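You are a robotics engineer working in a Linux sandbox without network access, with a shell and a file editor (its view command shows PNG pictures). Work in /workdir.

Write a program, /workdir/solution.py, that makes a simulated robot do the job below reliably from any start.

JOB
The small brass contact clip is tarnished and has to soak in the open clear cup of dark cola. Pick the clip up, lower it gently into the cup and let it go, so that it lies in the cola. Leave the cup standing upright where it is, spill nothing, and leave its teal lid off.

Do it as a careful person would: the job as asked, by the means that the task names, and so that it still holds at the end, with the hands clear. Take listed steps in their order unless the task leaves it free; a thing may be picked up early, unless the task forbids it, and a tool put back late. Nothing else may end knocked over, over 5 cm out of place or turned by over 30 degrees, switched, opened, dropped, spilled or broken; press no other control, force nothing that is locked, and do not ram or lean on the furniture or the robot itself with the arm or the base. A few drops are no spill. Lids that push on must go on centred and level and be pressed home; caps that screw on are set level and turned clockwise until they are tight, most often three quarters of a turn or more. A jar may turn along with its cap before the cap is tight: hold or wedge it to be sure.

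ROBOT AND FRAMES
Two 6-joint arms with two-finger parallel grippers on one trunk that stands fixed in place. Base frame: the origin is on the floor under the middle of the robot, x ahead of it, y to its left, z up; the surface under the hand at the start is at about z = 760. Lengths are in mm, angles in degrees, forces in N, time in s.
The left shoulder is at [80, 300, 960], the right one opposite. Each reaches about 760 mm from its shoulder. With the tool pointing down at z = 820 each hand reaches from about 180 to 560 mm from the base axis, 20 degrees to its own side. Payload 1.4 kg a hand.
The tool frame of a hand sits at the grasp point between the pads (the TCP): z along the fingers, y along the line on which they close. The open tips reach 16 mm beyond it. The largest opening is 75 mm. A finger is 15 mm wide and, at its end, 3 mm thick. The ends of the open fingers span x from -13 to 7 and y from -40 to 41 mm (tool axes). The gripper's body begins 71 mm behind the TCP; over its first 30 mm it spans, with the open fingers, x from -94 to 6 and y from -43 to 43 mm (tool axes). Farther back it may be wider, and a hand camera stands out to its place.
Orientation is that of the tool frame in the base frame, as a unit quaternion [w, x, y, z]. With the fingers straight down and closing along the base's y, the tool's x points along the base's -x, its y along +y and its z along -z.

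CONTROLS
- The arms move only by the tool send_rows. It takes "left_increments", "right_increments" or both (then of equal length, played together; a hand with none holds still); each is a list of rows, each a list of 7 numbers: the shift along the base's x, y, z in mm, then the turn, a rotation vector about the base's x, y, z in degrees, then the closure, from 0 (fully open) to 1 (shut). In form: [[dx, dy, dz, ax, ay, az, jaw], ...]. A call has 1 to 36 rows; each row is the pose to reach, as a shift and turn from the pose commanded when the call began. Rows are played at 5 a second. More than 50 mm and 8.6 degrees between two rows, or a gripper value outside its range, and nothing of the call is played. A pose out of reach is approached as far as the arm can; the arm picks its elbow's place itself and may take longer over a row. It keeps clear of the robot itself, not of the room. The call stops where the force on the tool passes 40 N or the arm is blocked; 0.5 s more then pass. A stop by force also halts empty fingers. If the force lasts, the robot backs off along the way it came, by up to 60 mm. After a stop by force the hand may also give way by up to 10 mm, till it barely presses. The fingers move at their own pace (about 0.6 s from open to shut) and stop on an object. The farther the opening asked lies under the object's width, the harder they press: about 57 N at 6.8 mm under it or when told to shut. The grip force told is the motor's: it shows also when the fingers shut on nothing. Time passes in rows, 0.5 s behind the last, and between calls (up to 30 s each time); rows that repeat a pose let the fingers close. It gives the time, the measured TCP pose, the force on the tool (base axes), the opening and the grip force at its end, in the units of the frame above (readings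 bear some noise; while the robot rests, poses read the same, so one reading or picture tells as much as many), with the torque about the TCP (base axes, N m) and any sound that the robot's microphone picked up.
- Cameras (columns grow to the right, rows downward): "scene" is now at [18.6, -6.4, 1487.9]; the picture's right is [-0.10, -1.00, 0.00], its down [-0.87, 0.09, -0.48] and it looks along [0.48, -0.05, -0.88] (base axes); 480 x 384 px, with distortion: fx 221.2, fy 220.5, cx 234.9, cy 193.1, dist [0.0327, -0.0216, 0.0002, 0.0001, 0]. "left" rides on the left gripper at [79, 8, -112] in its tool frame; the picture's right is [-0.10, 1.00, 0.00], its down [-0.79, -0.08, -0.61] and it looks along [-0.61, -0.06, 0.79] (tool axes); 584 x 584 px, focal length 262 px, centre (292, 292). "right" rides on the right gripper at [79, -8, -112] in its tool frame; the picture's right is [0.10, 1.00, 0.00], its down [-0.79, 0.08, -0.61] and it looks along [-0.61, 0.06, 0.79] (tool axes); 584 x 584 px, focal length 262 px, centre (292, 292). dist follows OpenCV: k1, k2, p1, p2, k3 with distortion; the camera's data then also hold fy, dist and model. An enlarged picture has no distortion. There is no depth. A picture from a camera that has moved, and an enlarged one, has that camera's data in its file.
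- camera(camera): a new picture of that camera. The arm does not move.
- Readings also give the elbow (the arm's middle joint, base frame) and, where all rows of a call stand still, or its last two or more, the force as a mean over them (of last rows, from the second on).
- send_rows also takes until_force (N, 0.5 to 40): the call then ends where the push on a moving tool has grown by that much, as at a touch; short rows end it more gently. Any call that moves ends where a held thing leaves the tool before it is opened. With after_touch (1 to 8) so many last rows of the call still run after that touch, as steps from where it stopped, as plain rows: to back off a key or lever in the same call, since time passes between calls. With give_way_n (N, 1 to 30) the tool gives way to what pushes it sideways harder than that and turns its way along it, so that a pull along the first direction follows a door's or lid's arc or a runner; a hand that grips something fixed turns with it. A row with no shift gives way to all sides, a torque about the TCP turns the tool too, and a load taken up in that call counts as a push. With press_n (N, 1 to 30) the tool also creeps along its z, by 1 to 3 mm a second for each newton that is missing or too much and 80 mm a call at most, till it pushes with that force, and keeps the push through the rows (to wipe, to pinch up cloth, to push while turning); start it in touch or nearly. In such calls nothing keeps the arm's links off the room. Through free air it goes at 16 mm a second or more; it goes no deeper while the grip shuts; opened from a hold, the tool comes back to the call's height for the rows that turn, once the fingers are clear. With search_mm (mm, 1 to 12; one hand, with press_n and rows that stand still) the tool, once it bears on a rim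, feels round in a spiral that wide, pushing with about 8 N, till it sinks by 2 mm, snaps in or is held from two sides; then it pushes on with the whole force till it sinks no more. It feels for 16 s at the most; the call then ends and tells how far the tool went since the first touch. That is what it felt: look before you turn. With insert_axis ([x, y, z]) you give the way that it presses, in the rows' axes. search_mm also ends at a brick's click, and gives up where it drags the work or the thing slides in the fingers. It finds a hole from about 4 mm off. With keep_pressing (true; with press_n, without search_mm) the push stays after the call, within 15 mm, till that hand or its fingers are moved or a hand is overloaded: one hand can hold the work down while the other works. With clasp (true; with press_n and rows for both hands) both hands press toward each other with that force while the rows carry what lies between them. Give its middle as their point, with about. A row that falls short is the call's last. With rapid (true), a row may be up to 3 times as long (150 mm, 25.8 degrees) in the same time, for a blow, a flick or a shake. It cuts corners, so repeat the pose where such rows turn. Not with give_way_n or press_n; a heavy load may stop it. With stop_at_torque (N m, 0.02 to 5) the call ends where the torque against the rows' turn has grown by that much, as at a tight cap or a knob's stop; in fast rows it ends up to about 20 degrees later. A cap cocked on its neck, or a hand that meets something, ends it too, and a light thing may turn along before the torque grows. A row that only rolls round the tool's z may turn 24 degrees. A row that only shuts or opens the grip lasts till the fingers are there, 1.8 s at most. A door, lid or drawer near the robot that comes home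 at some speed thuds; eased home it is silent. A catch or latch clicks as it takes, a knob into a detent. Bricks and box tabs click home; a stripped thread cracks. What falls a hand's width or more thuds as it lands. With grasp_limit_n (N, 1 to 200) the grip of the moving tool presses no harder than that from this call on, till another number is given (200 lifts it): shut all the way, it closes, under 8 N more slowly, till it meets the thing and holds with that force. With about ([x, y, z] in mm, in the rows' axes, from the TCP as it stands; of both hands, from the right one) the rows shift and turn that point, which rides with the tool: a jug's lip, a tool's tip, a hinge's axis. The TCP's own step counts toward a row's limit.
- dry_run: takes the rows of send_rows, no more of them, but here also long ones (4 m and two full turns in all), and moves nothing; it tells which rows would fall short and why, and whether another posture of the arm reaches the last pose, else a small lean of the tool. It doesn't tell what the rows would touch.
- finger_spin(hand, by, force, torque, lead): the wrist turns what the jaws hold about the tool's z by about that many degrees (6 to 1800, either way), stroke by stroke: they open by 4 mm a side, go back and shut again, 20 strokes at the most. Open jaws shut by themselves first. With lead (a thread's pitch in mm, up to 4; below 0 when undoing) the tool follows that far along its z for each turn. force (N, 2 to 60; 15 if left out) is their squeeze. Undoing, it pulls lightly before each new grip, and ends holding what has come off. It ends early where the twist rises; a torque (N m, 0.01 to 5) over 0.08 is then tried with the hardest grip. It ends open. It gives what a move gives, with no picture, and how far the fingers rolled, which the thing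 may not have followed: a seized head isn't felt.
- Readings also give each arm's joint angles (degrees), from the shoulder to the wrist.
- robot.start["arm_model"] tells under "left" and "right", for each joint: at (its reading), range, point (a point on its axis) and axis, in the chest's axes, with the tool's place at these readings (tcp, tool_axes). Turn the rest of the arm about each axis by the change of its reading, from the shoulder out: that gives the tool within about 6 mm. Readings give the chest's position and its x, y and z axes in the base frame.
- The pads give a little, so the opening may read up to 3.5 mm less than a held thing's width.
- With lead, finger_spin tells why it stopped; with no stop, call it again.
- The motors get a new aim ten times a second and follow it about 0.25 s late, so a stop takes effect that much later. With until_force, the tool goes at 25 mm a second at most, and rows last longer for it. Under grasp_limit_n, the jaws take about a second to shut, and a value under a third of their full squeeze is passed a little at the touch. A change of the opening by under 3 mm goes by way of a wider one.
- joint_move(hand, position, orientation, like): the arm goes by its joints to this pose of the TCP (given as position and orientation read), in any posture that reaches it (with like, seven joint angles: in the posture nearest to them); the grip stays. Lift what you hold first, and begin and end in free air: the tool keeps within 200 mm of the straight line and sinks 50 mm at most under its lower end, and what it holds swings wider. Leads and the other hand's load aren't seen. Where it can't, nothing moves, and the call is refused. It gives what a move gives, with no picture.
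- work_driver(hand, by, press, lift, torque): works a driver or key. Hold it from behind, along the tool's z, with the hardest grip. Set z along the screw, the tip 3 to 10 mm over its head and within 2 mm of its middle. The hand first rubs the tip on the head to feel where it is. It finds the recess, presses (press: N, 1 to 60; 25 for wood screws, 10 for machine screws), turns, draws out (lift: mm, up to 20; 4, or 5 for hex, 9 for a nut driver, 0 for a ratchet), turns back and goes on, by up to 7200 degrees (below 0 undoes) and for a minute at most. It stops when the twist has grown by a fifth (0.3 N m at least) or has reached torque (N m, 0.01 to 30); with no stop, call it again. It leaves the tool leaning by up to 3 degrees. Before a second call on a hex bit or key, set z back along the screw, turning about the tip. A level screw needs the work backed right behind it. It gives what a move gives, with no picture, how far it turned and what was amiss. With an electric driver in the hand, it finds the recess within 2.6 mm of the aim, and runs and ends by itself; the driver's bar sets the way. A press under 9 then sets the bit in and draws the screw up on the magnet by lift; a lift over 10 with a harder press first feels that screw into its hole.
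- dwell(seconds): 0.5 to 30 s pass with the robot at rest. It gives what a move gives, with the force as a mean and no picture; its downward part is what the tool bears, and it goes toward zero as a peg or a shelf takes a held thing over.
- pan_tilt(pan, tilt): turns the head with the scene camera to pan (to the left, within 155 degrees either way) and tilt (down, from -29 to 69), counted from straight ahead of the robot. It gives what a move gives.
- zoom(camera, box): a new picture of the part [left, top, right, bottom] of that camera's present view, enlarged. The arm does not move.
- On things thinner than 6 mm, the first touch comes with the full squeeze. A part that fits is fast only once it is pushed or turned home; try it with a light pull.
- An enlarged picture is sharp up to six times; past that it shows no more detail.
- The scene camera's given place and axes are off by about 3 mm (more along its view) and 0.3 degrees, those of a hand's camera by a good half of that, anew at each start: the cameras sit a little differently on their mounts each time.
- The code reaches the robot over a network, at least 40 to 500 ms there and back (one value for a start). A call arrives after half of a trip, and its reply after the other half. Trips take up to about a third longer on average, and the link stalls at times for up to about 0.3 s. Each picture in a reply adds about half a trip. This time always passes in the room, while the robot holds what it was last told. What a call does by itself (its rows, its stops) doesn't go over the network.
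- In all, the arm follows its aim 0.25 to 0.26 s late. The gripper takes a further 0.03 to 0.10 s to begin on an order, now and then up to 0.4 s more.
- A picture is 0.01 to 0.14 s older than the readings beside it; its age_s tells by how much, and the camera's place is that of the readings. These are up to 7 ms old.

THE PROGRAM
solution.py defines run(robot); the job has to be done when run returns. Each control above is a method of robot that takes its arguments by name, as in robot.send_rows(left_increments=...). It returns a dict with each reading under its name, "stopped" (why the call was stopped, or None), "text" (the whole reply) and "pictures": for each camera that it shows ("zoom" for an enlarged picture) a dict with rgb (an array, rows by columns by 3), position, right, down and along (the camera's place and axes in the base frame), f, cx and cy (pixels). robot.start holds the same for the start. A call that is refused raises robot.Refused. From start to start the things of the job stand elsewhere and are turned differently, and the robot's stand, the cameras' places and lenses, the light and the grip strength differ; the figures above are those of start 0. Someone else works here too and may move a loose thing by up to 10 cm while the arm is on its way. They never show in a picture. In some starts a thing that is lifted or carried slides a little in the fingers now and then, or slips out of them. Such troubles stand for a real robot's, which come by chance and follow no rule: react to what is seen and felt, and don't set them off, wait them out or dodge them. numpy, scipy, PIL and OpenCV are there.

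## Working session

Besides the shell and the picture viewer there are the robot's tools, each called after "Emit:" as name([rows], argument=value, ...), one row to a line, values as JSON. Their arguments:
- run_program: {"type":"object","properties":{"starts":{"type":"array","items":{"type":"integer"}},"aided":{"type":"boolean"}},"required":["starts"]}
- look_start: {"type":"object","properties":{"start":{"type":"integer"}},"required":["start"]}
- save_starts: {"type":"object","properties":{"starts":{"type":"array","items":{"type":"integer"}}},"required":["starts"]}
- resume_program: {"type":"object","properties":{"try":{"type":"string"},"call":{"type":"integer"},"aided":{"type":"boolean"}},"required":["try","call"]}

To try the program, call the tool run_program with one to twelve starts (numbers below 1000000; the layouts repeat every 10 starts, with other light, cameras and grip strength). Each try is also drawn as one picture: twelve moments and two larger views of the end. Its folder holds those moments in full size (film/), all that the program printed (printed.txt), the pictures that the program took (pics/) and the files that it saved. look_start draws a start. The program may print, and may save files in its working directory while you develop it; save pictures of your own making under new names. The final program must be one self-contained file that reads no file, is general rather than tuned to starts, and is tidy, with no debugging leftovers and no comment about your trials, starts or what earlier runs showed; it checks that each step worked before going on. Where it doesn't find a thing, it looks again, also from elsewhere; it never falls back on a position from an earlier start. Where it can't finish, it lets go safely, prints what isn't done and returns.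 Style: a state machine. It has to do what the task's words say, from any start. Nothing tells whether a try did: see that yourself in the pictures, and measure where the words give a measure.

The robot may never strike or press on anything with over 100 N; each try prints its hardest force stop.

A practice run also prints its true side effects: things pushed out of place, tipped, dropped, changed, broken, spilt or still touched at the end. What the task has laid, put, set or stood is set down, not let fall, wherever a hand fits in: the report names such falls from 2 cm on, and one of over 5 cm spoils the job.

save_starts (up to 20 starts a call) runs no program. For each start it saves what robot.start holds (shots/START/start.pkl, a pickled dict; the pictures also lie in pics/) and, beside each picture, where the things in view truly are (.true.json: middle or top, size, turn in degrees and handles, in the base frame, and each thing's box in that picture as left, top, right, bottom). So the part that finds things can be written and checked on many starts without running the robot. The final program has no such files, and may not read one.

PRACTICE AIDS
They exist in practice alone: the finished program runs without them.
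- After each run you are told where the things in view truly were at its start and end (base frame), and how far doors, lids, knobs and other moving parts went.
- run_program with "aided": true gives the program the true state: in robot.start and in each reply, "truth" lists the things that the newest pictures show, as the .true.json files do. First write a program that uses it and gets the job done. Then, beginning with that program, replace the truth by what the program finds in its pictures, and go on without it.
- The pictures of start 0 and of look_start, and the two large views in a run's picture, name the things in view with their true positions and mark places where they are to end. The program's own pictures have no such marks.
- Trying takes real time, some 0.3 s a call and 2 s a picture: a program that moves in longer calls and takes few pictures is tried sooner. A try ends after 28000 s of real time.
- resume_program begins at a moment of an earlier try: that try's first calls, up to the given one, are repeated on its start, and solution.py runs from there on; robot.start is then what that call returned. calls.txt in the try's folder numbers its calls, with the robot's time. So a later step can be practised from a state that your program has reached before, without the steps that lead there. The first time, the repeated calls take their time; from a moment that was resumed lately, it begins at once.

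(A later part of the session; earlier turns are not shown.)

View /workdir/dev/m1.png

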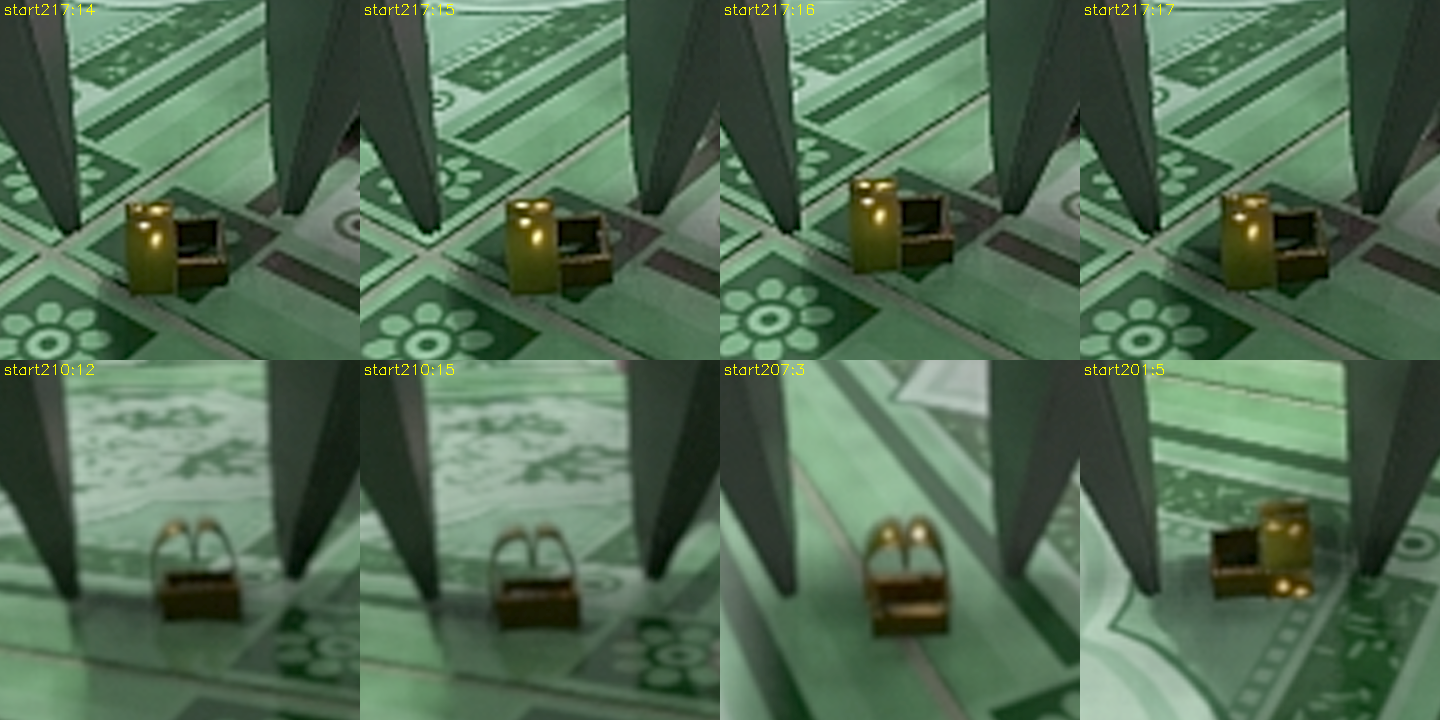

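```bash
cd /workdir && cat src/c_arm.py && cat dev/build.sh
```

```text
# ------------------------------------------------------------------------------------ the hand

FULL_OPENING = 75.0
TIP = np.array([0.0, 0.0, 16.0])
PADS = np.array([0.0, 0.0, 12.0])
FRONT = 6.5
BODY_BALLS = np.array(
    [(x, y, z, 6) for x in np.linspace(-88, 2, 6) for y in np.linspace(-48, 48, 7) for z in (-62, -80, -98)]
    + [(-44, 0, -125, 38), (-55, 0, -160, 50), (-55, 0, -200, 50), (-44, 0, -240, 45)]
    + [(79, 8, -116, 22), (79, -8, -116, 22), (52, 0, -130, 20), (20, 0, -135, 20)], float)


def attitude(heading, tilt):
    """Tool axes with the jaws level and the fingers leaning from straight down toward the heading."""
    return rot([0, 0, heading]) @ rot([0, -tilt, 0]) @ np.diag([-1.0, 1.0, -1.0])


def tip_at(point, axes):
    return Pose(point - axes @ TIP, axes)


def finger_points(opening):
    """Points on both fingers, in the tool frame."""
    z = np.arange(15.5, -55, -2.5)
    back = np.interp(z, [-54, -48, -42, -32, -17, 3, 16], [-94, -76, -63, -50, -36, -16, -5.5])
    thick = np.interp(z, [-50, -10, 16], [23.5, 7, 2.2])
    return np.vstack([np.column_stack([FRONT + share * (back - FRONT), side * (opening / 2 + out * thick), z])
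                      for share, out in ((0, 0), (0, 1), (0.5, 0), (0.5, 1), (1, 0), (1, 0.7)) for side in (-1, 1)])


def hand_balls(pose, opening):
    """Middles and radii of balls that outline the whole hand at a pose; those of the fingers have no radius."""
    balls = np.vstack([np.pad(finger_points(opening), ((0, 0), (0, 1))), BODY_BALLS])
    return pose.outward(balls[:, :3]), balls[:, 3]


def at_height(pose, opening, z):
    """The pose shifted up or down till the lowest part of the hand is at this height."""
    points, radii = hand_balls(pose, opening)
    return pose.shifted(UP * (z - (points[:, 2] - radii).min()))


def finger_outline(view, tool, opening, image):
    """The edges of both fingers as the hand's camera sees them."""
    parts = []
    for side in (-1, 1):
        inside = view.project(tool.outward([0, side * (opening / 2 + 3), -8]))
        for first, last in (((6.5, 2.4, 13), (6.5, 6.25, -8)), ((6.5, 7.65, -14), (6.5, 20.3, -44)),
                            ((-8.3, 0.6, 13), (-34.2, 1.7, -15)), ((6.5, 0.6, 13.6), (6.5, 1.8, 13.6))):
            line = np.linspace(first, last, 12 if distance(first, last) > 5 else 4) + (0, opening / 2, 0)
            pixels = view.project(tool.outward(line * (1, side, 1)))
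            parts.append((image, pixels, normals_of(pixels, inside)))
    return parts


def calibrate_mount(view, tool, opening):
    """The camera's pose in the tool frame, corrected by where it sees the fingers."""
    bright = view.rgb.max(2)
    spots = [(0, side * (opening / 2 + 3), z) for side in (-1, 1) for z in range(-25, 0, 4)]
    dark = 1.1 * np.median(sample(bright, view.project(tool.outward(spots))[None]))
    image = ramp(bright, dark, dark + 35)
    shift, quality = fit_outline(view, lambda x: finger_outline(view, tool.shifted(-tool.R @ x), opening, image),
                                 np.zeros(3), (8, 4, 2, 2), 0.05)
    calibrate_mount.dbg = (shift, quality)  #DBG
    return (tool.inverse() * view.pose).shifted(shift if quality > 0.5 and np.linalg.norm(shift) < 7 else 0)


class Arm:
    """One arm: its kinematics, its readings and what is known of their error."""

    PLAY = np.array([0.22, 0.8, 0.25, 0.2, 0.35, 0.3])
    COMFORT = np.array([10, 10, 20, 12, 15, 12])
    STRETCHED_ELBOW = 18.0

    def __init__(self, robot, side):
        self.robot, self.side = robot, side
        model = robot.start["arm_model"][side]
        self.moving = np.ptp(model["range"], axis=1) > 0
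        self.zero, self.limits, axes, points = (np.array(model[key], float)[self.moving]
                                                for key in ("at", "range", "axis", "point"))
        self.limits[2, 0] = self.STRETCHED_ELBOW
        chest = Pose(robot.start["chest position"], np.transpose(robot.start["chest axes"]))
        self.points = chest.outward(points)
        self.axes = axes / np.linalg.norm(axes, axis=1, keepdims=True) @ chest.R.T
        self.tool = chest * Pose(model["tcp"], Rotation.from_matrix(np.transpose(model["tool_axes"])).as_matrix())
        self.shift, self.twist = np.zeros(3), np.eye(3)
        self.play, self.jaw = np.zeros(6), 0.0
        self.take(robot.start)
        self.home = self.read
        view = View(robot.start["pictures"][side])
        self.stated_mount = self.read.inverse() * view.pose
        self.mount = calibrate_mount(view, self.read, self.width)

    def take(self, reply):
        quaternion = np.roll(reply[self.side + "_orientation"], -1)
        self.read = Pose(reply[self.side + "_position"], Rotation.from_quat(quaternion).as_matrix())
        self.joints = np.array(reply[self.side + "_joint angles"], float)[self.moving]
        self.width = reply[self.side + "_width"]

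    @property
    def pose(self):
        """Where the tool truly is, as far as is known."""
        return Pose(self.read.p + self.shift, self.read.R @ self.twist)

    @property
    def tip(self):
        return self.pose.outward(TIP)

    def learn(self, pose):
        self.shift, self.twist = pose.p - self.read.p, self.read.R.T @ pose.R

    def bearing(self, point):
        """The heading from the shoulder to a point."""
        return np.degrees(np.arctan2(*(point[:2] - self.points[0, :2])[::-1]))

    def forward(self, joints):
        """The tool's pose at these joint angles, and its Jacobian."""
        frame, axes, points = Pose(np.zeros(3), np.eye(3)), [], []
        for axis, point, angle in zip(self.axes, self.points, joints - self.zero):
            axes.append(frame.R @ axis)
            points.append(frame.outward(point))
            turn = rot(axis * angle)
            frame = frame * Pose(point - turn @ point, turn)
        tool = frame * self.tool
        return tool, np.vstack([np.cross(axes, tool.p - points).T, 200 * np.transpose(axes)])

    def solve(self, pose, joints):
        """The joint angles, near the given ones, that come closest to a true pose, and the miss."""
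        goal = Pose(pose.p - self.shift, pose.R @ self.twist.T)
        for _ in range(40):
            tool, jacobian = self.forward(joints)
            error = np.r_[goal.p - tool.p, 200 * cv2.Rodrigues(goal.R @ tool.R.T)[0].ravel()]
            miss = np.linalg.norm(error)
            if miss < 0.03:
                break
            jacobian *= np.where(jacobian.T @ error > 0, joints < self.limits[:, 1], joints > self.limits[:, 0])
            step = np.linalg.solve(jacobian.T @ jacobian + (50 + 150 * miss) * np.eye(6), jacobian.T @ error)
            joints = np.clip(joints + np.degrees(step), *self.limits.T)
        return joints, miss

    def reaches(self, pose):
        return self.solve(pose, self.joints)[1] < 2

    def strain(self, pose):
        """How near a pose brings the joints to their limits; infinite where it is out of reach."""
        joints, miss = self.solve(pose, self.zero)
        room = abs(joints[:, None] - self.limits).min(1) / self.COMFORT
        return np.inf if miss > 0.5 or room.min() < 0.3 else 8 * (np.maximum(1 - room, 0) ** 2).sum()

    def send(self, rows, **options):
        """Plays rows of shift and turn. Gives the reason for a stop, or None."""
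        for first in range(0, len(rows), 36):
            origin = rows[first - 1] if first else np.zeros(6)
            part = [[*map(float, row[:3] - origin[:3]), *map(float, rotvec(rot(row[3:]) @ rot(-origin[3:]))), self.jaw]
                    for row in rows[first:first + 36]]
            try:
                reply = self.robot.send_rows(**{self.side + "_increments": part}, **options)
            except self.robot.Refused as refusal:
                return str(refusal)
            self.take(reply)
            if reply["stopped"]:
                self.play = np.zeros(6)
                return reply["stopped"]
        return None

    def move(self, goal, speed, via=None):
        """Goes smoothly and straight to a true pose, perhaps via another, at a mean speed in mm/s.

        Friction keeps each joint behind its aim, so the aim leads by that play in the way it turns.
        """
        way = [self.pose, via, goal] if via else [self.pose, goal]
        joints = self.solve(way[0], self.joints)[0]
        aims = [self.forward(joints + self.play * self.PLAY)[0]]
        for start, end in zip(way, way[1:]):
            for share in (1 - np.cos(np.linspace(0, np.pi, 3 + int(5 * start.span(end) / speed))[1:])) / 2:
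                before, joints = joints, self.solve(start.towards(end, share), joints)[0]
                self.play = np.clip(self.play + (joints - before) / 0.08, -1, 1)
                last, aim = aims[-1], self.forward(joints + self.play * self.PLAY)[0]
                parts = 1 + int(last.span(aim) / 41)
                aims += [last.towards(aim, part / parts) for part in range(1, parts + 1)]
            aims.append(aims[-1])
        return self.send([np.r_[aim.p - aims[0].p, aims[0].turn_to(aim)] for aim in aims[1:]])

    def open_to(self, opening, **options):
        self.jaw = float(np.clip(1 - opening / FULL_OPENING, 0, 1))
        return self.send([np.zeros(6)] * (7 if options else 3), **options)
#!/bin/bash
cd /workdir
if [ "$1" = final ]; then cat src/[a-d]_*.py | grep -v '#DBG' > solution.py; else cat src/[a-d]_*.py src/z_debug.py > solution.py; fi
python3 -c "import ast;ast.parse(open('solution.py').read())" && wc -l solution.py
```

```bash
cd /workdir && cat src/d_job.py
```

```text
# ------------------------------------------------------------------------------------- the job

TRAVEL_Z = RIM_Z + 35
FAST, SLOW = 110.0, 35.0
GRIP_FORCE = 20.0
GRASP_OPENING = 28.0
DIP_TILT, DIP_OFFSET, DIP_DEPTH = 20.0, 4.5, 44.0


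def cheapest(options, hardship):
    """The least sum of an option's cost and its hardship, and that option; (inf, None) if none will do."""
    best = np.inf, None
    for cost, option in sorted(options):
        if cost >= best[0]:
            break
        cost += hardship(option)
        if cost < best[0]:
            best = cost, option
    return best


class Trouble(Exception):
    """A step went wrong; the job goes on at the given state."""

    def __init__(self, reason, state):
        super().__init__(reason)
        self.state = state


class Job:
    """The state machine. Each state does one step, checks it and returns the next state."""

    MOST_VISITS = 12

    def __init__(self, robot):
        self.robot = robot
        self.arms = [Arm(robot, side) for side in ("left", "right")]
        self.map = TableMap()
        self.scene = self.board = self.cup = self.clip = None
        self.grasp = self.held_width = None
        self.located = False
        self.visits = Counter()

    def run(self, state):
        while state:
            self.visits[state] += 1
            try:
                if self.visits[state] > self.MOST_VISITS:
                    raise Trouble(f"The step '{state.__name__}' keeps failing", self.give_up)
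                state = state()
            except Trouble as trouble:
                state = trouble.state
                print(f"{trouble}; next: {state.__name__}.")

    # ---- seeing

    def enlarge(self, camera, view, point, times):
        box = view.box(view.project(point), times)
        close = View(self.robot.zoom(camera=camera, box=box)["pictures"]["zoom"])
        close.pose = view.pose * view.stated.inverse() * close.stated
        return close

    def scene_tiles(self):
        """Enlarged pictures of the head camera that together show the table within reach."""
        self.scene = View(self.robot.camera(camera="scene")["pictures"]["scene"])
        return [self.enlarge("scene", self.scene, [470, y, TABLE_Z], 3) for y in (260, 0, -260)]

    def look(self):
        """A picture of the hand's camera, placed on the map where it matches; this corrects the arm's pose."""
        arm = self.arm
        for _ in range(3):
            view = View(self.robot.camera(camera=arm.side)["pictures"][arm.side])
            before, arm.read = arm.read, view.stated * arm.stated_mount.inverse()
            if distance(before.p, arm.read.p) < 1.0:
                break
            arm.take(self.robot.dwell(seconds=0.5))
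        guess = arm.pose * arm.mount
        self.located = False
        for nod, wide in ((0, False), (0, True), (4, True), (-4, True)):
            pose = self.map.locate(view, Pose(guess.p, guess.R @ rot([nod, 0, 0])), wide)
            if pose and distance(pose.p, view.stated.p) < 35 and np.linalg.norm(pose.turn_to(view.stated)) < 12:
                arm.learn(pose * arm.mount.inverse())
                self.located = True
                break
        view.pose = arm.pose * arm.mount
        return view

    def behind_cup(self, eye):
        """Whether the cup, whose wall pales and hides, stands between a camera and the clip."""
        line = np.linspace(eye, self.clip.place, 40)
        return ((np.linalg.norm(line[:, :2] - self.cup, axis=1) < RIM_INSIDE + 6) & (line[:, 2] < RIM_Z + 5)).any()

    def watch_clip(self, closely):
        """Looks at the clip with the hand's camera. Gives how far it lies from where it was thought to be."""
        view = self.look()
        if self.behind_cup(view.pose.p):
            return 0.0
        clip = find_clip(view, self.board, self.clip.place)
        if closely or clip is None or distance(clip.place, self.clip.place) > 5:
            place = (clip or self.clip).place
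            clip = find_clip(self.enlarge(self.arm.side, view, place, 4), self.board, place) or clip
        if clip is None:
            raise Trouble("The clip is not where it was", self.search)
        sight = clip.place - view.pose.p
        if -sight[2] < 0.4 * np.linalg.norm(sight):
            # So flat a view tells where the clip lies sideways, but not how far off.
            clip.place = clip.place - level(sight) * ((clip.place - self.clip.place) @ level(sight))
        moved, self.clip = distance(clip.place, self.clip.place), clip
        return moved

    def watch_cup(self, view):
        """Finds the cup in a hand picture. Gives how far it stands from where it was thought to be."""
        cup = find_cup(view, self.board, self.cup)
        if cup is None:
            return None
        moved, self.cup = distance(cup, self.cup), cup
        return moved

    def brass_in_fingers(self, view):
        """The area, in square mm, of brass between the fingertips; it may be paled by the cup's wall."""
        pads = self.arm.pose.outward(PADS)
        scale = view.scale_at(pads)
        red, blue = view.colours()
        pixels = np.argwhere((red - blue > 0.22) & (blue < -0.2))[:, ::-1]
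        return (np.linalg.norm(pixels - view.project(pads), axis=1) < 12 * scale).sum() / scale ** 2

    # ---- planning and moving

    def clearance(self, pose, opening):
        """The least gap between the hand and the cup, the lap table or, but for the fingers, the table."""
        points, radii = hand_balls(pose, opening)
        blocks = []
        if self.cup is not None:
            wall = np.interp(points[:, 2] + radii, (TABLE_Z, RIM_Z), (COLA_FOOT + 2, RIM_INSIDE + 2))
            blocks.append((np.linalg.norm(points[:, :2] - self.cup, axis=1) - wall, 0, RIM_Z))
        if self.board:
            beside = -self.board.depth(points)
            from_hinge = np.linalg.norm(points[:, None, :2] - self.board.hinges, axis=-1).min(1) - 40
            blocks += [(beside, BOARD_UNDER, BOARD_TOP), (beside + 85, BOARD_TOP, CLUTTER_TOP),
                       (np.maximum(from_hinge, beside + self.board.hinge_inset), 0, BOARD_TOP)]
        gap = (points[:, 2] - radii - TABLE_Z)[radii > 0].min()
        for beside, bottom, top in blocks:
            past = np.maximum(points[:, 2] - top, bottom - points[:, 2])
            inside = np.minimum(np.maximum(beside, past), 0)
            gap = min(gap, (np.hypot(np.maximum(beside, 0), np.maximum(past, 0)) + inside - radii).min())
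        return gap

    def passable(self, way):
        """Whether the straight moves through these poses are in reach and no tighter than their ends."""
        opening = self.arm.width
        enough = min(18, self.clearance(way[0], opening) - 1, self.clearance(way[-1], opening) - 1)
        poses = [start.towards(end, share) for start, end in zip(way, way[1:]) for share in np.linspace(0, 1, 13)]
        return all(self.clearance(pose, opening) > enough and self.arm.reaches(pose) for pose in poses)

    def grasp_pose(self, heading, tilt):
        """The pose with the pads at the clip's sides and the fingertips just over the table."""
        axes = attitude(heading, tilt)
        pose = Pose(self.clip.place - axes @ PADS, axes)
        return pose.shifted(UP * (TABLE_Z + 0.5 - pose.outward(finger_points(0))[:, 2].min()))

    def plan_grasp(self, arm):
        """The best heading and tilt for taking the clip, and its cost; the cost is infinite if none will do."""
        bearing = arm.bearing(self.clip.place)
        options = []
        for skew in (0, -10, 10, -20, 20, -32, 32, 45):
            for quarter in range(4):
                heading = bearing + (self.clip.yaw + 90 * quarter + skew - bearing + 180) % 360 - 180
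                for tilt in range(0, 51, 5) if abs(heading - bearing) < 110 else ():
                    cost = ((skew / 16) ** 2 + 0.15 * self.clip.width(heading) + ((tilt - DIP_TILT) / 18) ** 2
                            + ((heading - bearing) / 70) ** 2)
                    options.append((cost, (heading, tilt)))

        def hardship(option):
            pose = self.grasp_pose(*option)
            gap = min(self.clearance(pose.shifted(height * UP), GRASP_OPENING) for height in (0, 30))
            if gap < 2.5:
                return np.inf
            return ((max(16 - gap, 0) / 6) ** 2 + 2 * self.behind_cup((pose * arm.mount).p)
                    + max(arm.strain(pose), arm.strain(pose.shifted(55 * UP))))

        return cheapest(options, hardship)

    def rake_stroke(self, side, skew, slope, beyond):
        """The poses of a stroke that rakes the clip toward the lap table's edge, and where it leaves the clip.

        The open hand lies on its side, so that its lower finger reaches under the edge and past the
        clip. The finger's flat front pushes the clip square ahead and turns outward as it gains room.
        """
        inward = self.board.inward(self.clip.place)
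        place, pushed, poses = self.clip.place, self.clip.place, []
        while len(poses) < 9 and self.board.depth(pushed) > -30:
            heading = inward + side * (skew - 0.6 * self.board.depth(place))
            axes = attitude(heading, 90 - slope) @ rot([0, 0, 90 * side])
            corner = place - (8 if poses else 15) * axes[:, 0] + beyond * ahead(heading)
            pose = Pose(corner - axes @ (FRONT, -side * FULL_OPENING / 2, TIP[2]), axes)
            pose = at_height(pose, FULL_OPENING, TABLE_Z)
            new = [pose] if poses else [pose.shifted(-max(self.board.depth(corner) + 12, 10) * ahead(heading)), pose]
            if any(self.clearance(pose, FULL_OPENING) < 0.5 or self.arm.strain(pose) > 6 for pose in new):
                break
            poses, pushed, place = poses + new, place, place + 20 * axes[:, 0]
        return poses, pushed

    def plan_rake(self):
        """The stroke that brings the clip out farthest with the most room, or None."""
        if not self.board:
            return None
        best, least = None, np.inf
        for side, skew, slope, beyond in product((-1, 1), (27, 22, 17, 12), (21, 25, 30, 36), (12, 8)):
            poses, pushed = self.rake_stroke(side, skew, slope, beyond)
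            if self.board.depth(pushed) < self.board.depth(self.clip.place) - 4:
                gap = min(self.clearance(pose, FULL_OPENING) for pose in poses)
                cost = max(self.board.depth(pushed), -30) + len(poses) - 3 * min(gap, 5) - 3 * beyond
                if cost < least:
                    best, least = (poses, pushed), cost
        return best

    def peek_poses(self, point):
        """Low poses before the lap table's edge near a point, from which the hand's camera sees under it."""
        heading = self.board.inward(point)
        front = point - (self.board.depth(point) + 40) * ahead(heading) + 45 * UP
        poses = [tip_at(front + aside * ahead(heading + 90), attitude(heading, 45)) for aside in (0, 70, -70)]
        return [pose for pose in poses if self.clearance(pose, self.arm.width) > 12 and self.arm.strain(pose) < 4]

    def dip_pose(self, arm, depth):
        """The pose with the fingers centred in the cup's mouth and their tips so deep under its rim."""
        heading = arm.bearing(self.cup) + 10
        point = np.array([*self.cup, RIM_Z - depth]) + DIP_OFFSET * ahead(heading)
        return tip_at(point, attitude(heading, DIP_TILT))

    def step(self, goal, speed, via=None):
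        """One move; an empty grip, a stop or an end far from the goal ends the present state."""
        arm = self.arm
        stopped = arm.move(goal, speed, via)
        if self.held_width and arm.width < 0.5 * self.held_width:
            self.held_width = None
            in_cup = arm.tip[2] < RIM_Z and distance(arm.tip[:2], self.cup) < RIM_INSIDE
            raise Trouble("The clip slipped out of the fingers", self.withdraw if in_cup else self.search)
        if stopped or distance(arm.pose.p, goal.p) > (18 if speed == SLOW else 30):
            raise Trouble(f"The arm stopped ({stopped or 'held back'})", self.carry if self.held_width else self.search)

    def raised(self, pose, more=0):
        """The pose lifted above everything, and drawn in where the arm is too short for that."""
        high = at_height(pose, self.arm.width, TRAVEL_Z + more)
        high = high if high.p[2] > pose.p[2] else pose
        inward = -ahead(self.arm.bearing(pose.p))
        return min((high.shifted(back * inward) for back in (0, 15, 30, 50)),
                   key=lambda near: self.arm.strain(near) + distance(near.p, high.p) / 20)

    def rise(self):
        """Lifts the hand above everything; fingers under the lap table's edge are drawn out first."""
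        pose = self.arm.pose
        if self.board:
            fingers = pose.outward(finger_points(self.arm.width))
            under = self.board.depth(fingers[fingers[:, 2] < BOARD_UNDER]).max(initial=-np.inf)
            if under > 0:
                pose = pose.shifted(-(under + 10) * ahead(self.board.inward(self.arm.tip)))
                self.step(pose, SLOW)
        high = self.raised(pose)
        if high.p[2] > pose.p[2] + 8:
            self.step(high, FAST)

    def travel(self, goal):
        """Goes to a pose: straight where the way is clear, else over the top or round by the arm's home."""
        if not self.passable([self.arm.pose, goal]):
            self.rise()
            start = self.arm.pose
            ways = [[start, self.raised(goal)]]
            ways += [[start, self.raised(by, 40), self.raised(goal, 40)] for by in (start, self.arm.home)]
            for pose in next(filter(self.passable, ways), ways[-1])[1:]:
                if pose.span(goal) > 8:
                    self.step(pose, FAST)
        self.step(goal, FAST)

    # ---- the states

    def survey(self):
        """Maps the table and finds the lap table, the cup and the clip with the head camera."""
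        self.robot.pan_tilt(pan=0, tilt=57)
        self.robot.dwell(seconds=0.5)
        tiles = self.scene_tiles()
        for tile in tiles:
            self.map.add(tile)
        self.board = find_board([self.scene] + tiles)
        return self.choose_arm if self.spot(tiles) else self.search

    def spot(self, tiles):
        """Looks for the cup and the clip in the head camera's tiles, and again closely. Tells if both are there."""
        self.clip = None
        cup = next((cup for cup in (find_cup(tile, self.board) for tile in tiles) if cup is not None), None)
        if cup is not None:
            close = self.enlarge("scene", self.scene, [*cup, COLA_Z], 5)
            self.map.add(close)
            closer = find_cup(close, self.board, cup)
            self.cup = cup if closer is None else closer
        for clip in filter(None, (find_clip(tile, self.board) for tile in tiles)):
            close = self.enlarge("scene", self.scene, clip.place, 5)
            self.map.add(close)
            self.clip = find_clip(close, self.board, clip.place)
            if self.clip:
                break
        return self.cup is not None and self.clip is not None

    def search(self):
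        """Looks for what is missing: from where the hand is, with the head, then from other places."""
        last = self.clip and self.clip.place
        self.rise()
        self.clip = self.clip and find_clip(self.look(), self.board, last)
        if self.clip and self.cup is not None:
            return self.choose_arm
        self.travel(self.raised(self.arm.home))
        if self.spot(self.scene_tiles()):
            return self.choose_arm
        for pose in self.peek_poses(last) if self.board and last is not None else ():
            self.travel(self.raised(pose))
            self.look()
            self.travel(pose)
            self.clip = find_clip(self.look(), self.board)
            if self.clip:
                return self.choose_arm
        for self.arm in self.arms:
            outward = np.sign(self.arm.home.p[1])
            for x, y, heading in ((420, 200, -10), (560, 260, -20), (470, 60, -35), (330, 0, -50)):
                self.travel(tip_at([x, outward * y, TRAVEL_Z + 30], attitude(outward * heading, 40)))
                view = self.look()
                self.clip = self.clip or find_clip(view, self.board)
                self.cup = find_cup(view, self.board) if self.cup is None else self.cup
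                if self.clip and self.cup is not None:
                    return self.choose_arm
            self.travel(self.raised(self.arm.home))
        raise Trouble(f"The {'cup' if self.clip else 'clip'} is not to be seen", self.give_up)

    def choose_arm(self):
        """Takes the arm that reaches both the clip and the cup best."""
        def cost(arm):
            return (self.plan_grasp(arm)[0] + arm.strain(self.dip_pose(arm, DIP_DEPTH))
                    + distance(arm.tip, self.clip.place) / 100)

        arm = min(self.arms, key=cost)
        if arm is not self.arm:
            self.travel(self.raised(self.arm.home))
            self.arm = arm
        return self.approach

    def approach(self):
        """Brings the open hand high over the clip and looks at it from there."""
        _, self.grasp = self.plan_grasp(self.arm)
        if self.grasp is None:
            return self.rake
        self.arm.jaw = 1 - GRASP_OPENING / FULL_OPENING
        self.travel(self.raised(self.grasp_pose(*self.grasp)))
        moved = self.watch_clip(closely=True)
        if not self.located:
            raise Trouble("The hand's picture does not match the table", self.search)
        return self.approach if moved > 25 else self.close_in

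    def rake(self):
        """Rakes a clip that lies under the lap table's edge out into the open."""
        stroke, planned = self.plan_rake(), self.clip.place
        if stroke is None:
            raise Trouble("The hand cannot reach the clip", self.give_up)
        (front, beside, *sweep), pushed = stroke
        self.rise()
        self.arm.open_to(FULL_OPENING)
        self.travel(self.raised(front))
        self.look()
        located = False
        for height in (25, 3):
            self.step(front.shifted(height * UP), 2 * SLOW)
            self.watch_clip(closely=False)
            located |= self.located
        if distance(self.clip.place, planned) > 6 or not located:
            return self.approach
        shift = self.clip.place - planned
        for _ in range(3):
            self.step(beside.shifted(shift), SLOW)
            self.look()
            if distance(self.arm.pose.p, beside.p + shift) < 2.5:
                break
        for pose in sweep:
            self.step(pose.shifted(shift), SLOW)
            if (pose.p + shift - self.arm.pose.p) @ pose.R[:, 0] > 8:
                print("The raking finger is held back; it will keep farther from the hinge.")
                self.board.hinge_inset -= 4
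                break
        pose = self.arm.pose
        self.step(pose.shifted(-10 * pose.R[:, 0] - 25 * level(pose.R[:, 2])), SLOW)
        self.clip.place = pushed + shift
        self.watch_clip(closely=True)
        self.rise()
        return self.approach

    def close_in(self):
        """Comes down to just over the clip, following it by eye."""
        _, self.grasp = self.plan_grasp(self.arm)
        if self.grasp is None:
            return self.rake
        height = 55
        for _ in range(6):
            self.travel(self.grasp_pose(*self.grasp).shifted(height * UP))
            if self.watch_clip(closely=False) > 6:
                return self.close_in
            miss = (self.grasp_pose(*self.grasp).p - self.arm.pose.p)[:2]
            if height < 30 and self.located and np.linalg.norm(miss) < 3:
                return self.straddle
            height = 20
        return self.approach

    def straddle(self):
        """Sets the fingertips down on both sides of the clip. They always come from above, so that they stay down."""
        for _ in range(3):
            goal = self.grasp_pose(*self.grasp)
            self.step(goal, SLOW, via=goal.shifted(12 * UP) if self.arm.pose.p[2] < goal.p[2] + 12 else None)
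            if self.watch_clip(closely=False) > 6:
                self.step(self.arm.pose.shifted(25 * UP), SLOW)
                return self.close_in
            miss = self.grasp_pose(*self.grasp).outward(PADS) - self.arm.pose.outward(PADS)
            if (abs(miss @ rot([0, 0, self.grasp[0]])) < (2.5, 3.5, 1.8)).all():
                break
        return self.grip

    def grip(self):
        """Closes the fingers and lifts a little; the opening and the picture must both show the clip."""
        arm = self.arm
        arm.open_to(0, grasp_limit_n=GRIP_FORCE)
        # A hold on the clip's narrow top alone will do only when fuller holds have failed.
        if (9 if self.visits[self.grip] < 3 else 3) < arm.width < 19:
            self.held_width = arm.width
            self.step(arm.pose.shifted(20 * UP), SLOW)
            view = self.look()
            if self.brass_in_fingers(view) > 6 or self.behind_cup(view.pose.p):
                return self.carry
            self.step(self.grasp_pose(*self.grasp), SLOW)
            self.held_width = None
        arm.open_to(GRASP_OPENING)
        self.step(arm.pose.shifted(25 * UP), SLOW)
        raise Trouble("The fingers have no good hold of the clip", self.approach)

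    def carry(self):
        """Brings the clip over the cup and looks at the cup from there."""
        self.rise()
        for _ in range(3):
            self.travel(self.dip_pose(self.arm, RIM_Z - TRAVEL_Z))
            moved = self.watch_cup(self.look())
            if moved is None:
                self.spot(self.scene_tiles())
            elif moved < 25 and self.located:
                return self.lower
        return self.carry

    def lower(self):
        """Lowers the clip into the cup in steps, centring the fingers anew at each."""
        arm = self.arm
        depths = [-12, 14, 34, DIP_DEPTH]
        for _ in range(12):
            self.step(self.dip_pose(arm, depths[0]), SLOW)
            view = self.look()
            # Deeper in, the fingers hide too much of the cup.
            if depths[0] < 20:
                moved = self.watch_cup(view)
                if (moved is None and depths[0] < 0) or (moved or 0) > 6:
                    raise Trouble("The cup is not where it was", self.carry)
            miss = self.dip_pose(arm, depths[0]).outward(TIP) - arm.tip
            if len(depths) == 1:
                if miss[2] > -2.5:
                    return self.release
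            elif np.linalg.norm(miss[:2]) < np.interp(depths[0], [14, 34], [5, 2]):
                depths.pop(0)
        return self.release if RIM_Z - arm.tip[2] > DIP_DEPTH - 4 else self.carry

    def release(self):
        """Opens the fingers just enough, and wider while the clip still shows between them."""
        width, self.held_width = self.held_width, None
        for more in (4.5, 9, 13):
            self.arm.open_to(width + more)
            if self.brass_in_fingers(self.look()) < 6:
                break
        return self.withdraw

    def withdraw(self):
        """Draws the fingers out of the cup and takes the hand away."""
        self.step(self.dip_pose(self.arm, 25), SLOW)
        self.step(self.dip_pose(self.arm, RIM_Z - TRAVEL_Z), 2 * SLOW)
        self.travel(self.raised(self.arm.home))
        return self.check

    def check(self):
        """The cup must stand where it stood, and the clip must lie nowhere on the table."""
        before, self.cup = self.cup, None
        if self.spot(self.scene_tiles()) and distance(self.clip.place[:2], self.cup) > COLA_FOOT:
            raise Trouble("The clip lies on the table", self.choose_arm)
        if self.cup is None or distance(self.cup, before) > 10:
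            print("The clip was let go in the cup, but the cup is not seen where it stood.")
        else:
            print("Done: the clip was let go in the cola and the cup stands where it stood.")
        return None

    def give_up(self):
        """Sets a held clip down where it was taken, takes the hand away and tells what is left undone."""
        print("Not done: the clip has not been lowered into the cola.")
        try:
            if self.held_width:
                self.rise()
                self.travel(self.grasp_pose(*self.grasp).shifted(20 * UP))
                self.look()
                self.step(self.grasp_pose(*self.grasp), SLOW)
                self.held_width = None
                self.arm.open_to(GRASP_OPENING)
            self.rise()
            self.travel(self.raised(self.arm.home))
        except Trouble as trouble:
            print(f"{trouble}; the hand stays where it is.")
        return None


def run(robot):
    job = Job(robot)
    job.run(job.survey)
```

```bash
cd /workdir && cat src/a_base.py
```

```text
"""Picks up the brass contact clip and lowers it into the cup of cola.

The arm's readings are too coarse for this job, so the hand is guided by its camera: the head
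camera maps the table's pattern, and each hand picture is matched to that map to learn where the
fingers truly are. Lengths are in mm, angles in degrees, places in the base frame.
"""
from collections import Counter
from itertools import product

import cv2
import numpy as np
from scipy.optimize import least_squares
from scipy.spatial.transform import Rotation

TABLE_Z = 760.0
UP = np.array([0.0, 0.0, 1.0])


# ------------------------------------------------------------------------------------ geometry

def rot(vector):
    """Rotation matrix of a rotation vector."""
    return cv2.Rodrigues(np.radians(np.asarray(vector, float)))[0]


def rotvec(matrix):
    """Rotation vector of a rotation matrix."""
    return Rotation.from_matrix(matrix).as_rotvec(degrees=True)


def distance(a, b):
    return float(np.linalg.norm(np.subtract(a, b)))


def ahead(heading):
    """The level unit vector at this heading."""
    return rot([0, 0, heading])[:, 0]


def level(vector):
    """The level unit vector that points the same way."""
    return vector * (1, 1, 0) / max(np.hypot(*vector[:2]), 1e-6)


def circle(centre, radius, z, count=72):
    angle = np.linspace(0, 2 * np.pi, count, endpoint=False)
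    return np.column_stack([centre[0] + radius * np.cos(angle), centre[1] + radius * np.sin(angle),
                            np.full(count, z)])


def hull_of(points):
    return cv2.convexHull(np.asarray(points, np.float32))[:, 0]


def enclosed(polygon, points):
    """Depth of each point within a convex polygon; below zero outside."""
    sides = np.roll(polygon, -1, axis=0) - polygon
    lengths = np.linalg.norm(sides, axis=1)
    corners, normals = polygon[lengths > 0.2], sides[lengths > 0.2, ::-1] * (1, -1) / lengths[lengths > 0.2, None]
    normals *= np.sign(((polygon.mean(0) - corners) * normals).sum(1, keepdims=True))
    return (np.asarray(points) @ normals.T - (corners * normals).sum(1)).min(-1)


def level_grid(corner, shape, step, z=TABLE_Z):
    """Points of a level plane; rows run along the base's x, columns along its y."""
    x, y = np.meshgrid(corner[0] + step * np.arange(shape[0]), corner[1] + step * np.arange(shape[1]),
                       indexing="ij")
    return np.dstack([x, y, np.full(shape, z)])


class Pose:
    """A frame: p is its origin, the columns of R are its axes."""

    def __init__(self, p, R):
        self.p, self.R = np.array(p, float), np.array(R, float)

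    def __mul__(self, other):
        return Pose(self.p + self.R @ other.p, self.R @ other.R)

    def inverse(self):
        return Pose(-self.R.T @ self.p, self.R.T)

    def outward(self, points):
        return np.asarray(points, float) @ self.R.T + self.p

    def inward(self, points):
        return (np.asarray(points, float) - self.p) @ self.R

    def shifted(self, by):
        return Pose(self.p + by, self.R)

    def turn_to(self, other):
        return rotvec(other.R @ self.R.T)

    def towards(self, other, share):
        return Pose(self.p + share * (other.p - self.p), rot(share * self.turn_to(other)) @ self.R)

    def span(self, other):
        """The length of the move to another pose, with a degree counted as 5 mm."""
        return max(distance(self.p, other.p), 5 * np.linalg.norm(self.turn_to(other)))


# ------------------------------------------------------------------------------------ pictures

class View:
    """A picture with its camera. Pixels are array indices (column, row)."""

    def __init__(self, picture):
        self.rgb = np.ascontiguousarray(picture["rgb"])
        axes = np.column_stack([picture[key] for key in ("right", "down", "along")])
        self.pose = self.stated = Pose(picture["position"], Rotation.from_matrix(axes).as_matrix())
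        self.focal = np.array([picture["f"], picture.get("fy", picture["f"])], float)
        self.centre = np.array([picture["cx"], picture["cy"]], float) - 0.5
        self.radial = np.array(picture.get("dist", [0, 0])[:2], float)
        self.size = np.array(self.rgb.shape[1::-1])

    def _stretch(self, xy):
        square = np.minimum((xy * xy).sum(-1, keepdims=True), 2.0)
        return 1 + self.radial[0] * square + self.radial[1] * square ** 2

    def project(self, points, pose=None):
        local = (pose or self.pose).inward(points)
        xy = local[..., :2] / np.maximum(local[..., 2:], 1e-3)
        return xy * self._stretch(xy) * self.focal + self.centre

    def rays(self, pixels):
        seen = (np.asarray(pixels, float) - self.centre) / self.focal
        xy = seen / self._stretch(seen / self._stretch(seen))
        return np.concatenate([xy, np.ones_like(xy[..., :1])], -1) @ self.pose.R.T

    def on_plane(self, pixels, z):
        rays = self.rays(pixels)
        return self.pose.p + rays * (z - self.pose.p[2]) / np.minimum(rays[..., 2:], -1e-3)

    def scale_at(self, point):
        """Pixels to the millimetre."""
        return self.focal[0] / max(self.pose.inward(point)[2], 1.0)

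    def holds(self, pixels, margin=0):
        return ((pixels >= margin) & (pixels <= self.size - 1 - margin)).all(-1)

    def box(self, pixel, times):
        """The part round a pixel that, enlarged so many times, fills a picture."""
        half = self.size / (2 * times)
        middle = np.clip(pixel, half, self.size - half)
        return [float(value) for value in (*(middle - half), *(middle + half))]

    def colours(self):
        """Logarithms of red to green and of blue to green, less the camera's colour cast."""
        red, green, blue = np.log(cv2.GaussianBlur(self.rgb.astype(np.float32), (0, 0), 0.7) + 8).transpose(2, 0, 1)
        table = red - green < -0.15
        cast = np.median((red - blue)[table]) / 2 if table.any() else 0.0
        return red - green - cast, blue - green + cast


def sample(image, pixels):
    pixels = np.clip(pixels, -10, 1e4).astype(np.float32)
    return cv2.remap(image, pixels[..., 0], pixels[..., 1], cv2.INTER_LINEAR, borderMode=cv2.BORDER_REPLICATE)


def ramp(image, low, high):
    return np.clip((image.astype(np.float32) - low) / (high - low), 0, 1).astype(np.float32)


def blobs(mask, gap):
    """The pixels of each patch of a mask; parts up to gap pixels apart count as one."""
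    joined = cv2.dilate(mask.astype(np.uint8), np.ones((gap + 1, gap + 1), np.uint8))
    labels = cv2.connectedComponents(joined)[1][mask]
    pixels = np.argwhere(mask)[:, ::-1].astype(float)
    return [pixels[labels == label] for label in np.unique(labels)]


def normals_of(pixels, inside):
    """Unit normals of a line of pixels, pointing away from a pixel inside."""
    along = np.gradient(pixels, axis=0)
    normals = along[:, ::-1] * (1, -1) / (np.linalg.norm(along, axis=1, keepdims=True) + 1e-9)
    return normals * np.sign(((pixels - inside) * normals).sum())


def edge_offsets(view, image, pixels, normals, reach):
    """How far along each normal the image rises most, and by how much it rises there."""
    steps = np.arange(-reach - 1.5, reach + 1.6, 0.5)
    profile = sample(image, pixels[:, None] + normals[:, None] * steps[:, None])
    rise = profile[:, 4:] - profile[:, :-4]
    best = rise[:, 1:-1].argmax(1) + 1
    rows, near = np.arange(len(best)), np.arange(-3, 4)
    weight = np.maximum(rise[rows[:, None], np.clip(best[:, None] + near, 0, rise.shape[1] - 1)], 1e-4) ** 2
    offset = steps[best + 2] + 0.5 * (weight * near).sum(1) / weight.sum(1)
    return offset, rise[rows, best] * view.holds(pixels, reach)


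def fit_outline(view, outline, start, reaches, stiffness):
    """Moves a model's outline onto the picture's edges.

    outline(x) gives a list of (image, pixels, normals); each image rises from 0 to 1 across its edge.
    Gives the fitted x and the share of the outline that lies on an edge.
    """
    def measure(parts, reach):
        return (np.concatenate(column) for column in zip(*(edge_offsets(view, *part, reach) for part in parts)))

    def joined(parts, column):
        return np.concatenate([part[column] for part in parts])

    x = np.array(start, float)
    for reach in reaches:
        parts = outline(x)
        offset, rise = measure(parts, reach)
        slopes = np.column_stack([((joined(outline(x + 0.05 * unit), 1) - joined(parts, 1))
                                   * joined(parts, 2)).sum(1) / 0.05 for unit in np.eye(len(x))])
        weight = np.clip(rise / 0.3, 0, 1)
        x = x + least_squares(lambda d: np.r_[weight * (slopes @ d - offset), stiffness * (x + d - start)],
                              np.zeros(len(x)), loss="cauchy", f_scale=0.2 * reach).x
    offset, rise = measure(outline(x), reaches[-1] + 1)
    return x, np.mean((abs(offset) < 0.9 * reaches[-1]) & (rise > 0.15))


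# ----------------------------------------------------------------------------------- the table

def pattern(grey):
    """Local contrast of a top view, free of light and shade."""
    log = np.log(grey.astype(np.float32) + 12)
    return cv2.GaussianBlur(log, (0, 0), 0.8) - cv2.GaussianBlur(log, (0, 0), 6)


def peak(three):
    """Offset of the top of the parabola through three equally spaced values."""
    return 0.5 * (three[0] - three[2]) / min(three[0] - 2 * three[1] + three[2], -1e-6)


class TableMap:
    """The table top from above, at 1 mm a pixel, put together from enlarged scene pictures."""

    CORNER, SHAPE = np.array([100.0, -650.0]), (900, 1300)

    def __init__(self):
        self.grey = np.full(self.SHAPE, 128, np.uint8)
        self.detail = np.zeros(self.SHAPE)
        self.pattern = pattern(self.grey)

    def add(self, view):
        pixels = view.project(level_grid(self.CORNER, self.SHAPE, 1.0))
        better = view.holds(pixels, 2) & (self.detail <= view.focal[0])
        self.grey[better] = sample(view.rgb[..., 1], pixels)[better]
        self.detail[better] = view.focal[0]
        self.pattern = pattern(self.grey)

    def _matches(self, view, pose, search):
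        """Pairs of table points and pixels that show the same patch of the pattern."""
        half, reach = 13, 260
        origin = np.round(pose.p[:2] - reach - self.CORNER).astype(int)
        grid = level_grid(self.CORNER + origin, (2 * reach, 2 * reach), 1.0)
        pixels = view.project(grid, pose)
        top = pattern(sample(view.rgb[..., 1], pixels))
        steep = (pose.p[2] - TABLE_Z) / np.linalg.norm(grid - pose.p, axis=-1) > 0.3
        usable = (view.holds(pixels, 2) & steep).astype(np.uint8)
        usable = cv2.erode(usable, np.ones((2 * half + 1,) * 2), borderValue=0)
        corners = cv2.goodFeaturesToTrack(top, 400, 0.015, 8, mask=usable, blockSize=11)
        points, seen = [], []
        for col, row in [] if corners is None else corners.reshape(-1, 2).astype(int):
            low = origin + (row, col) - half - search
            high = low + 2 * (half + search) + 1
            if (low < 0).any() or (high > self.SHAPE).any():
                continue
            patch = top[row - half:row + half + 1, col - half:col + half + 1]
            score = cv2.matchTemplate(self.pattern[low[0]:high[0], low[1]:high[1]], patch, cv2.TM_CCOEFF_NORMED)
            i, j = np.unravel_index(score.argmax(), score.shape)
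            if score[i, j] > 0.55 and 0 < min(i, j) and max(i, j) < 2 * search:
                shift = np.array([i + peak(score[i - 1:i + 2, j]), j + peak(score[i, j - 1:j + 2])]) - search
                points.append(grid[row, col] + [*shift, 0])
                seen.append(pixels[row, col])
        return np.array(points), np.array(seen)

    def locate(self, view, pose, wide):
        """The pose near the given one at which a hand camera's picture agrees with the map, or None."""
        lens = np.array([[view.focal[0], 0, view.centre[0]], [0, view.focal[1], view.centre[1]], [0, 0, 1]])
        for search, tolerance, needed in ((40 if wide else 16, 4.0, 8), (8, 2.0, 16), (3, 1.2, 24)):
            points, seen = self._matches(view, pose, search)
            if len(points) < needed:
                return None
            found, _, _, agree = cv2.solvePnPRansac(points, seen, lens, None, iterationsCount=3000, confidence=0.9999,
                                                    reprojectionError=tolerance, flags=cv2.SOLVEPNP_AP3P)
            if not found or len(agree) < needed:
                return None
            points, seen = points[agree.ravel()], seen[agree.ravel()]

            def moved(x, start=pose):
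                return Pose(start.p + x[:3], rot(x[3:]) @ start.R)

            fit = least_squares(lambda x: (view.project(points, moved(x)) - seen).ravel(), np.zeros(6),
                                loss="soft_l1", f_scale=0.5)
            pose = moved(fit.x)
            self.dbg = (len(agree), np.sqrt(np.diag(np.linalg.inv(fit.jac.T @ fit.jac))) * .4)  #DBG
        return pose
```

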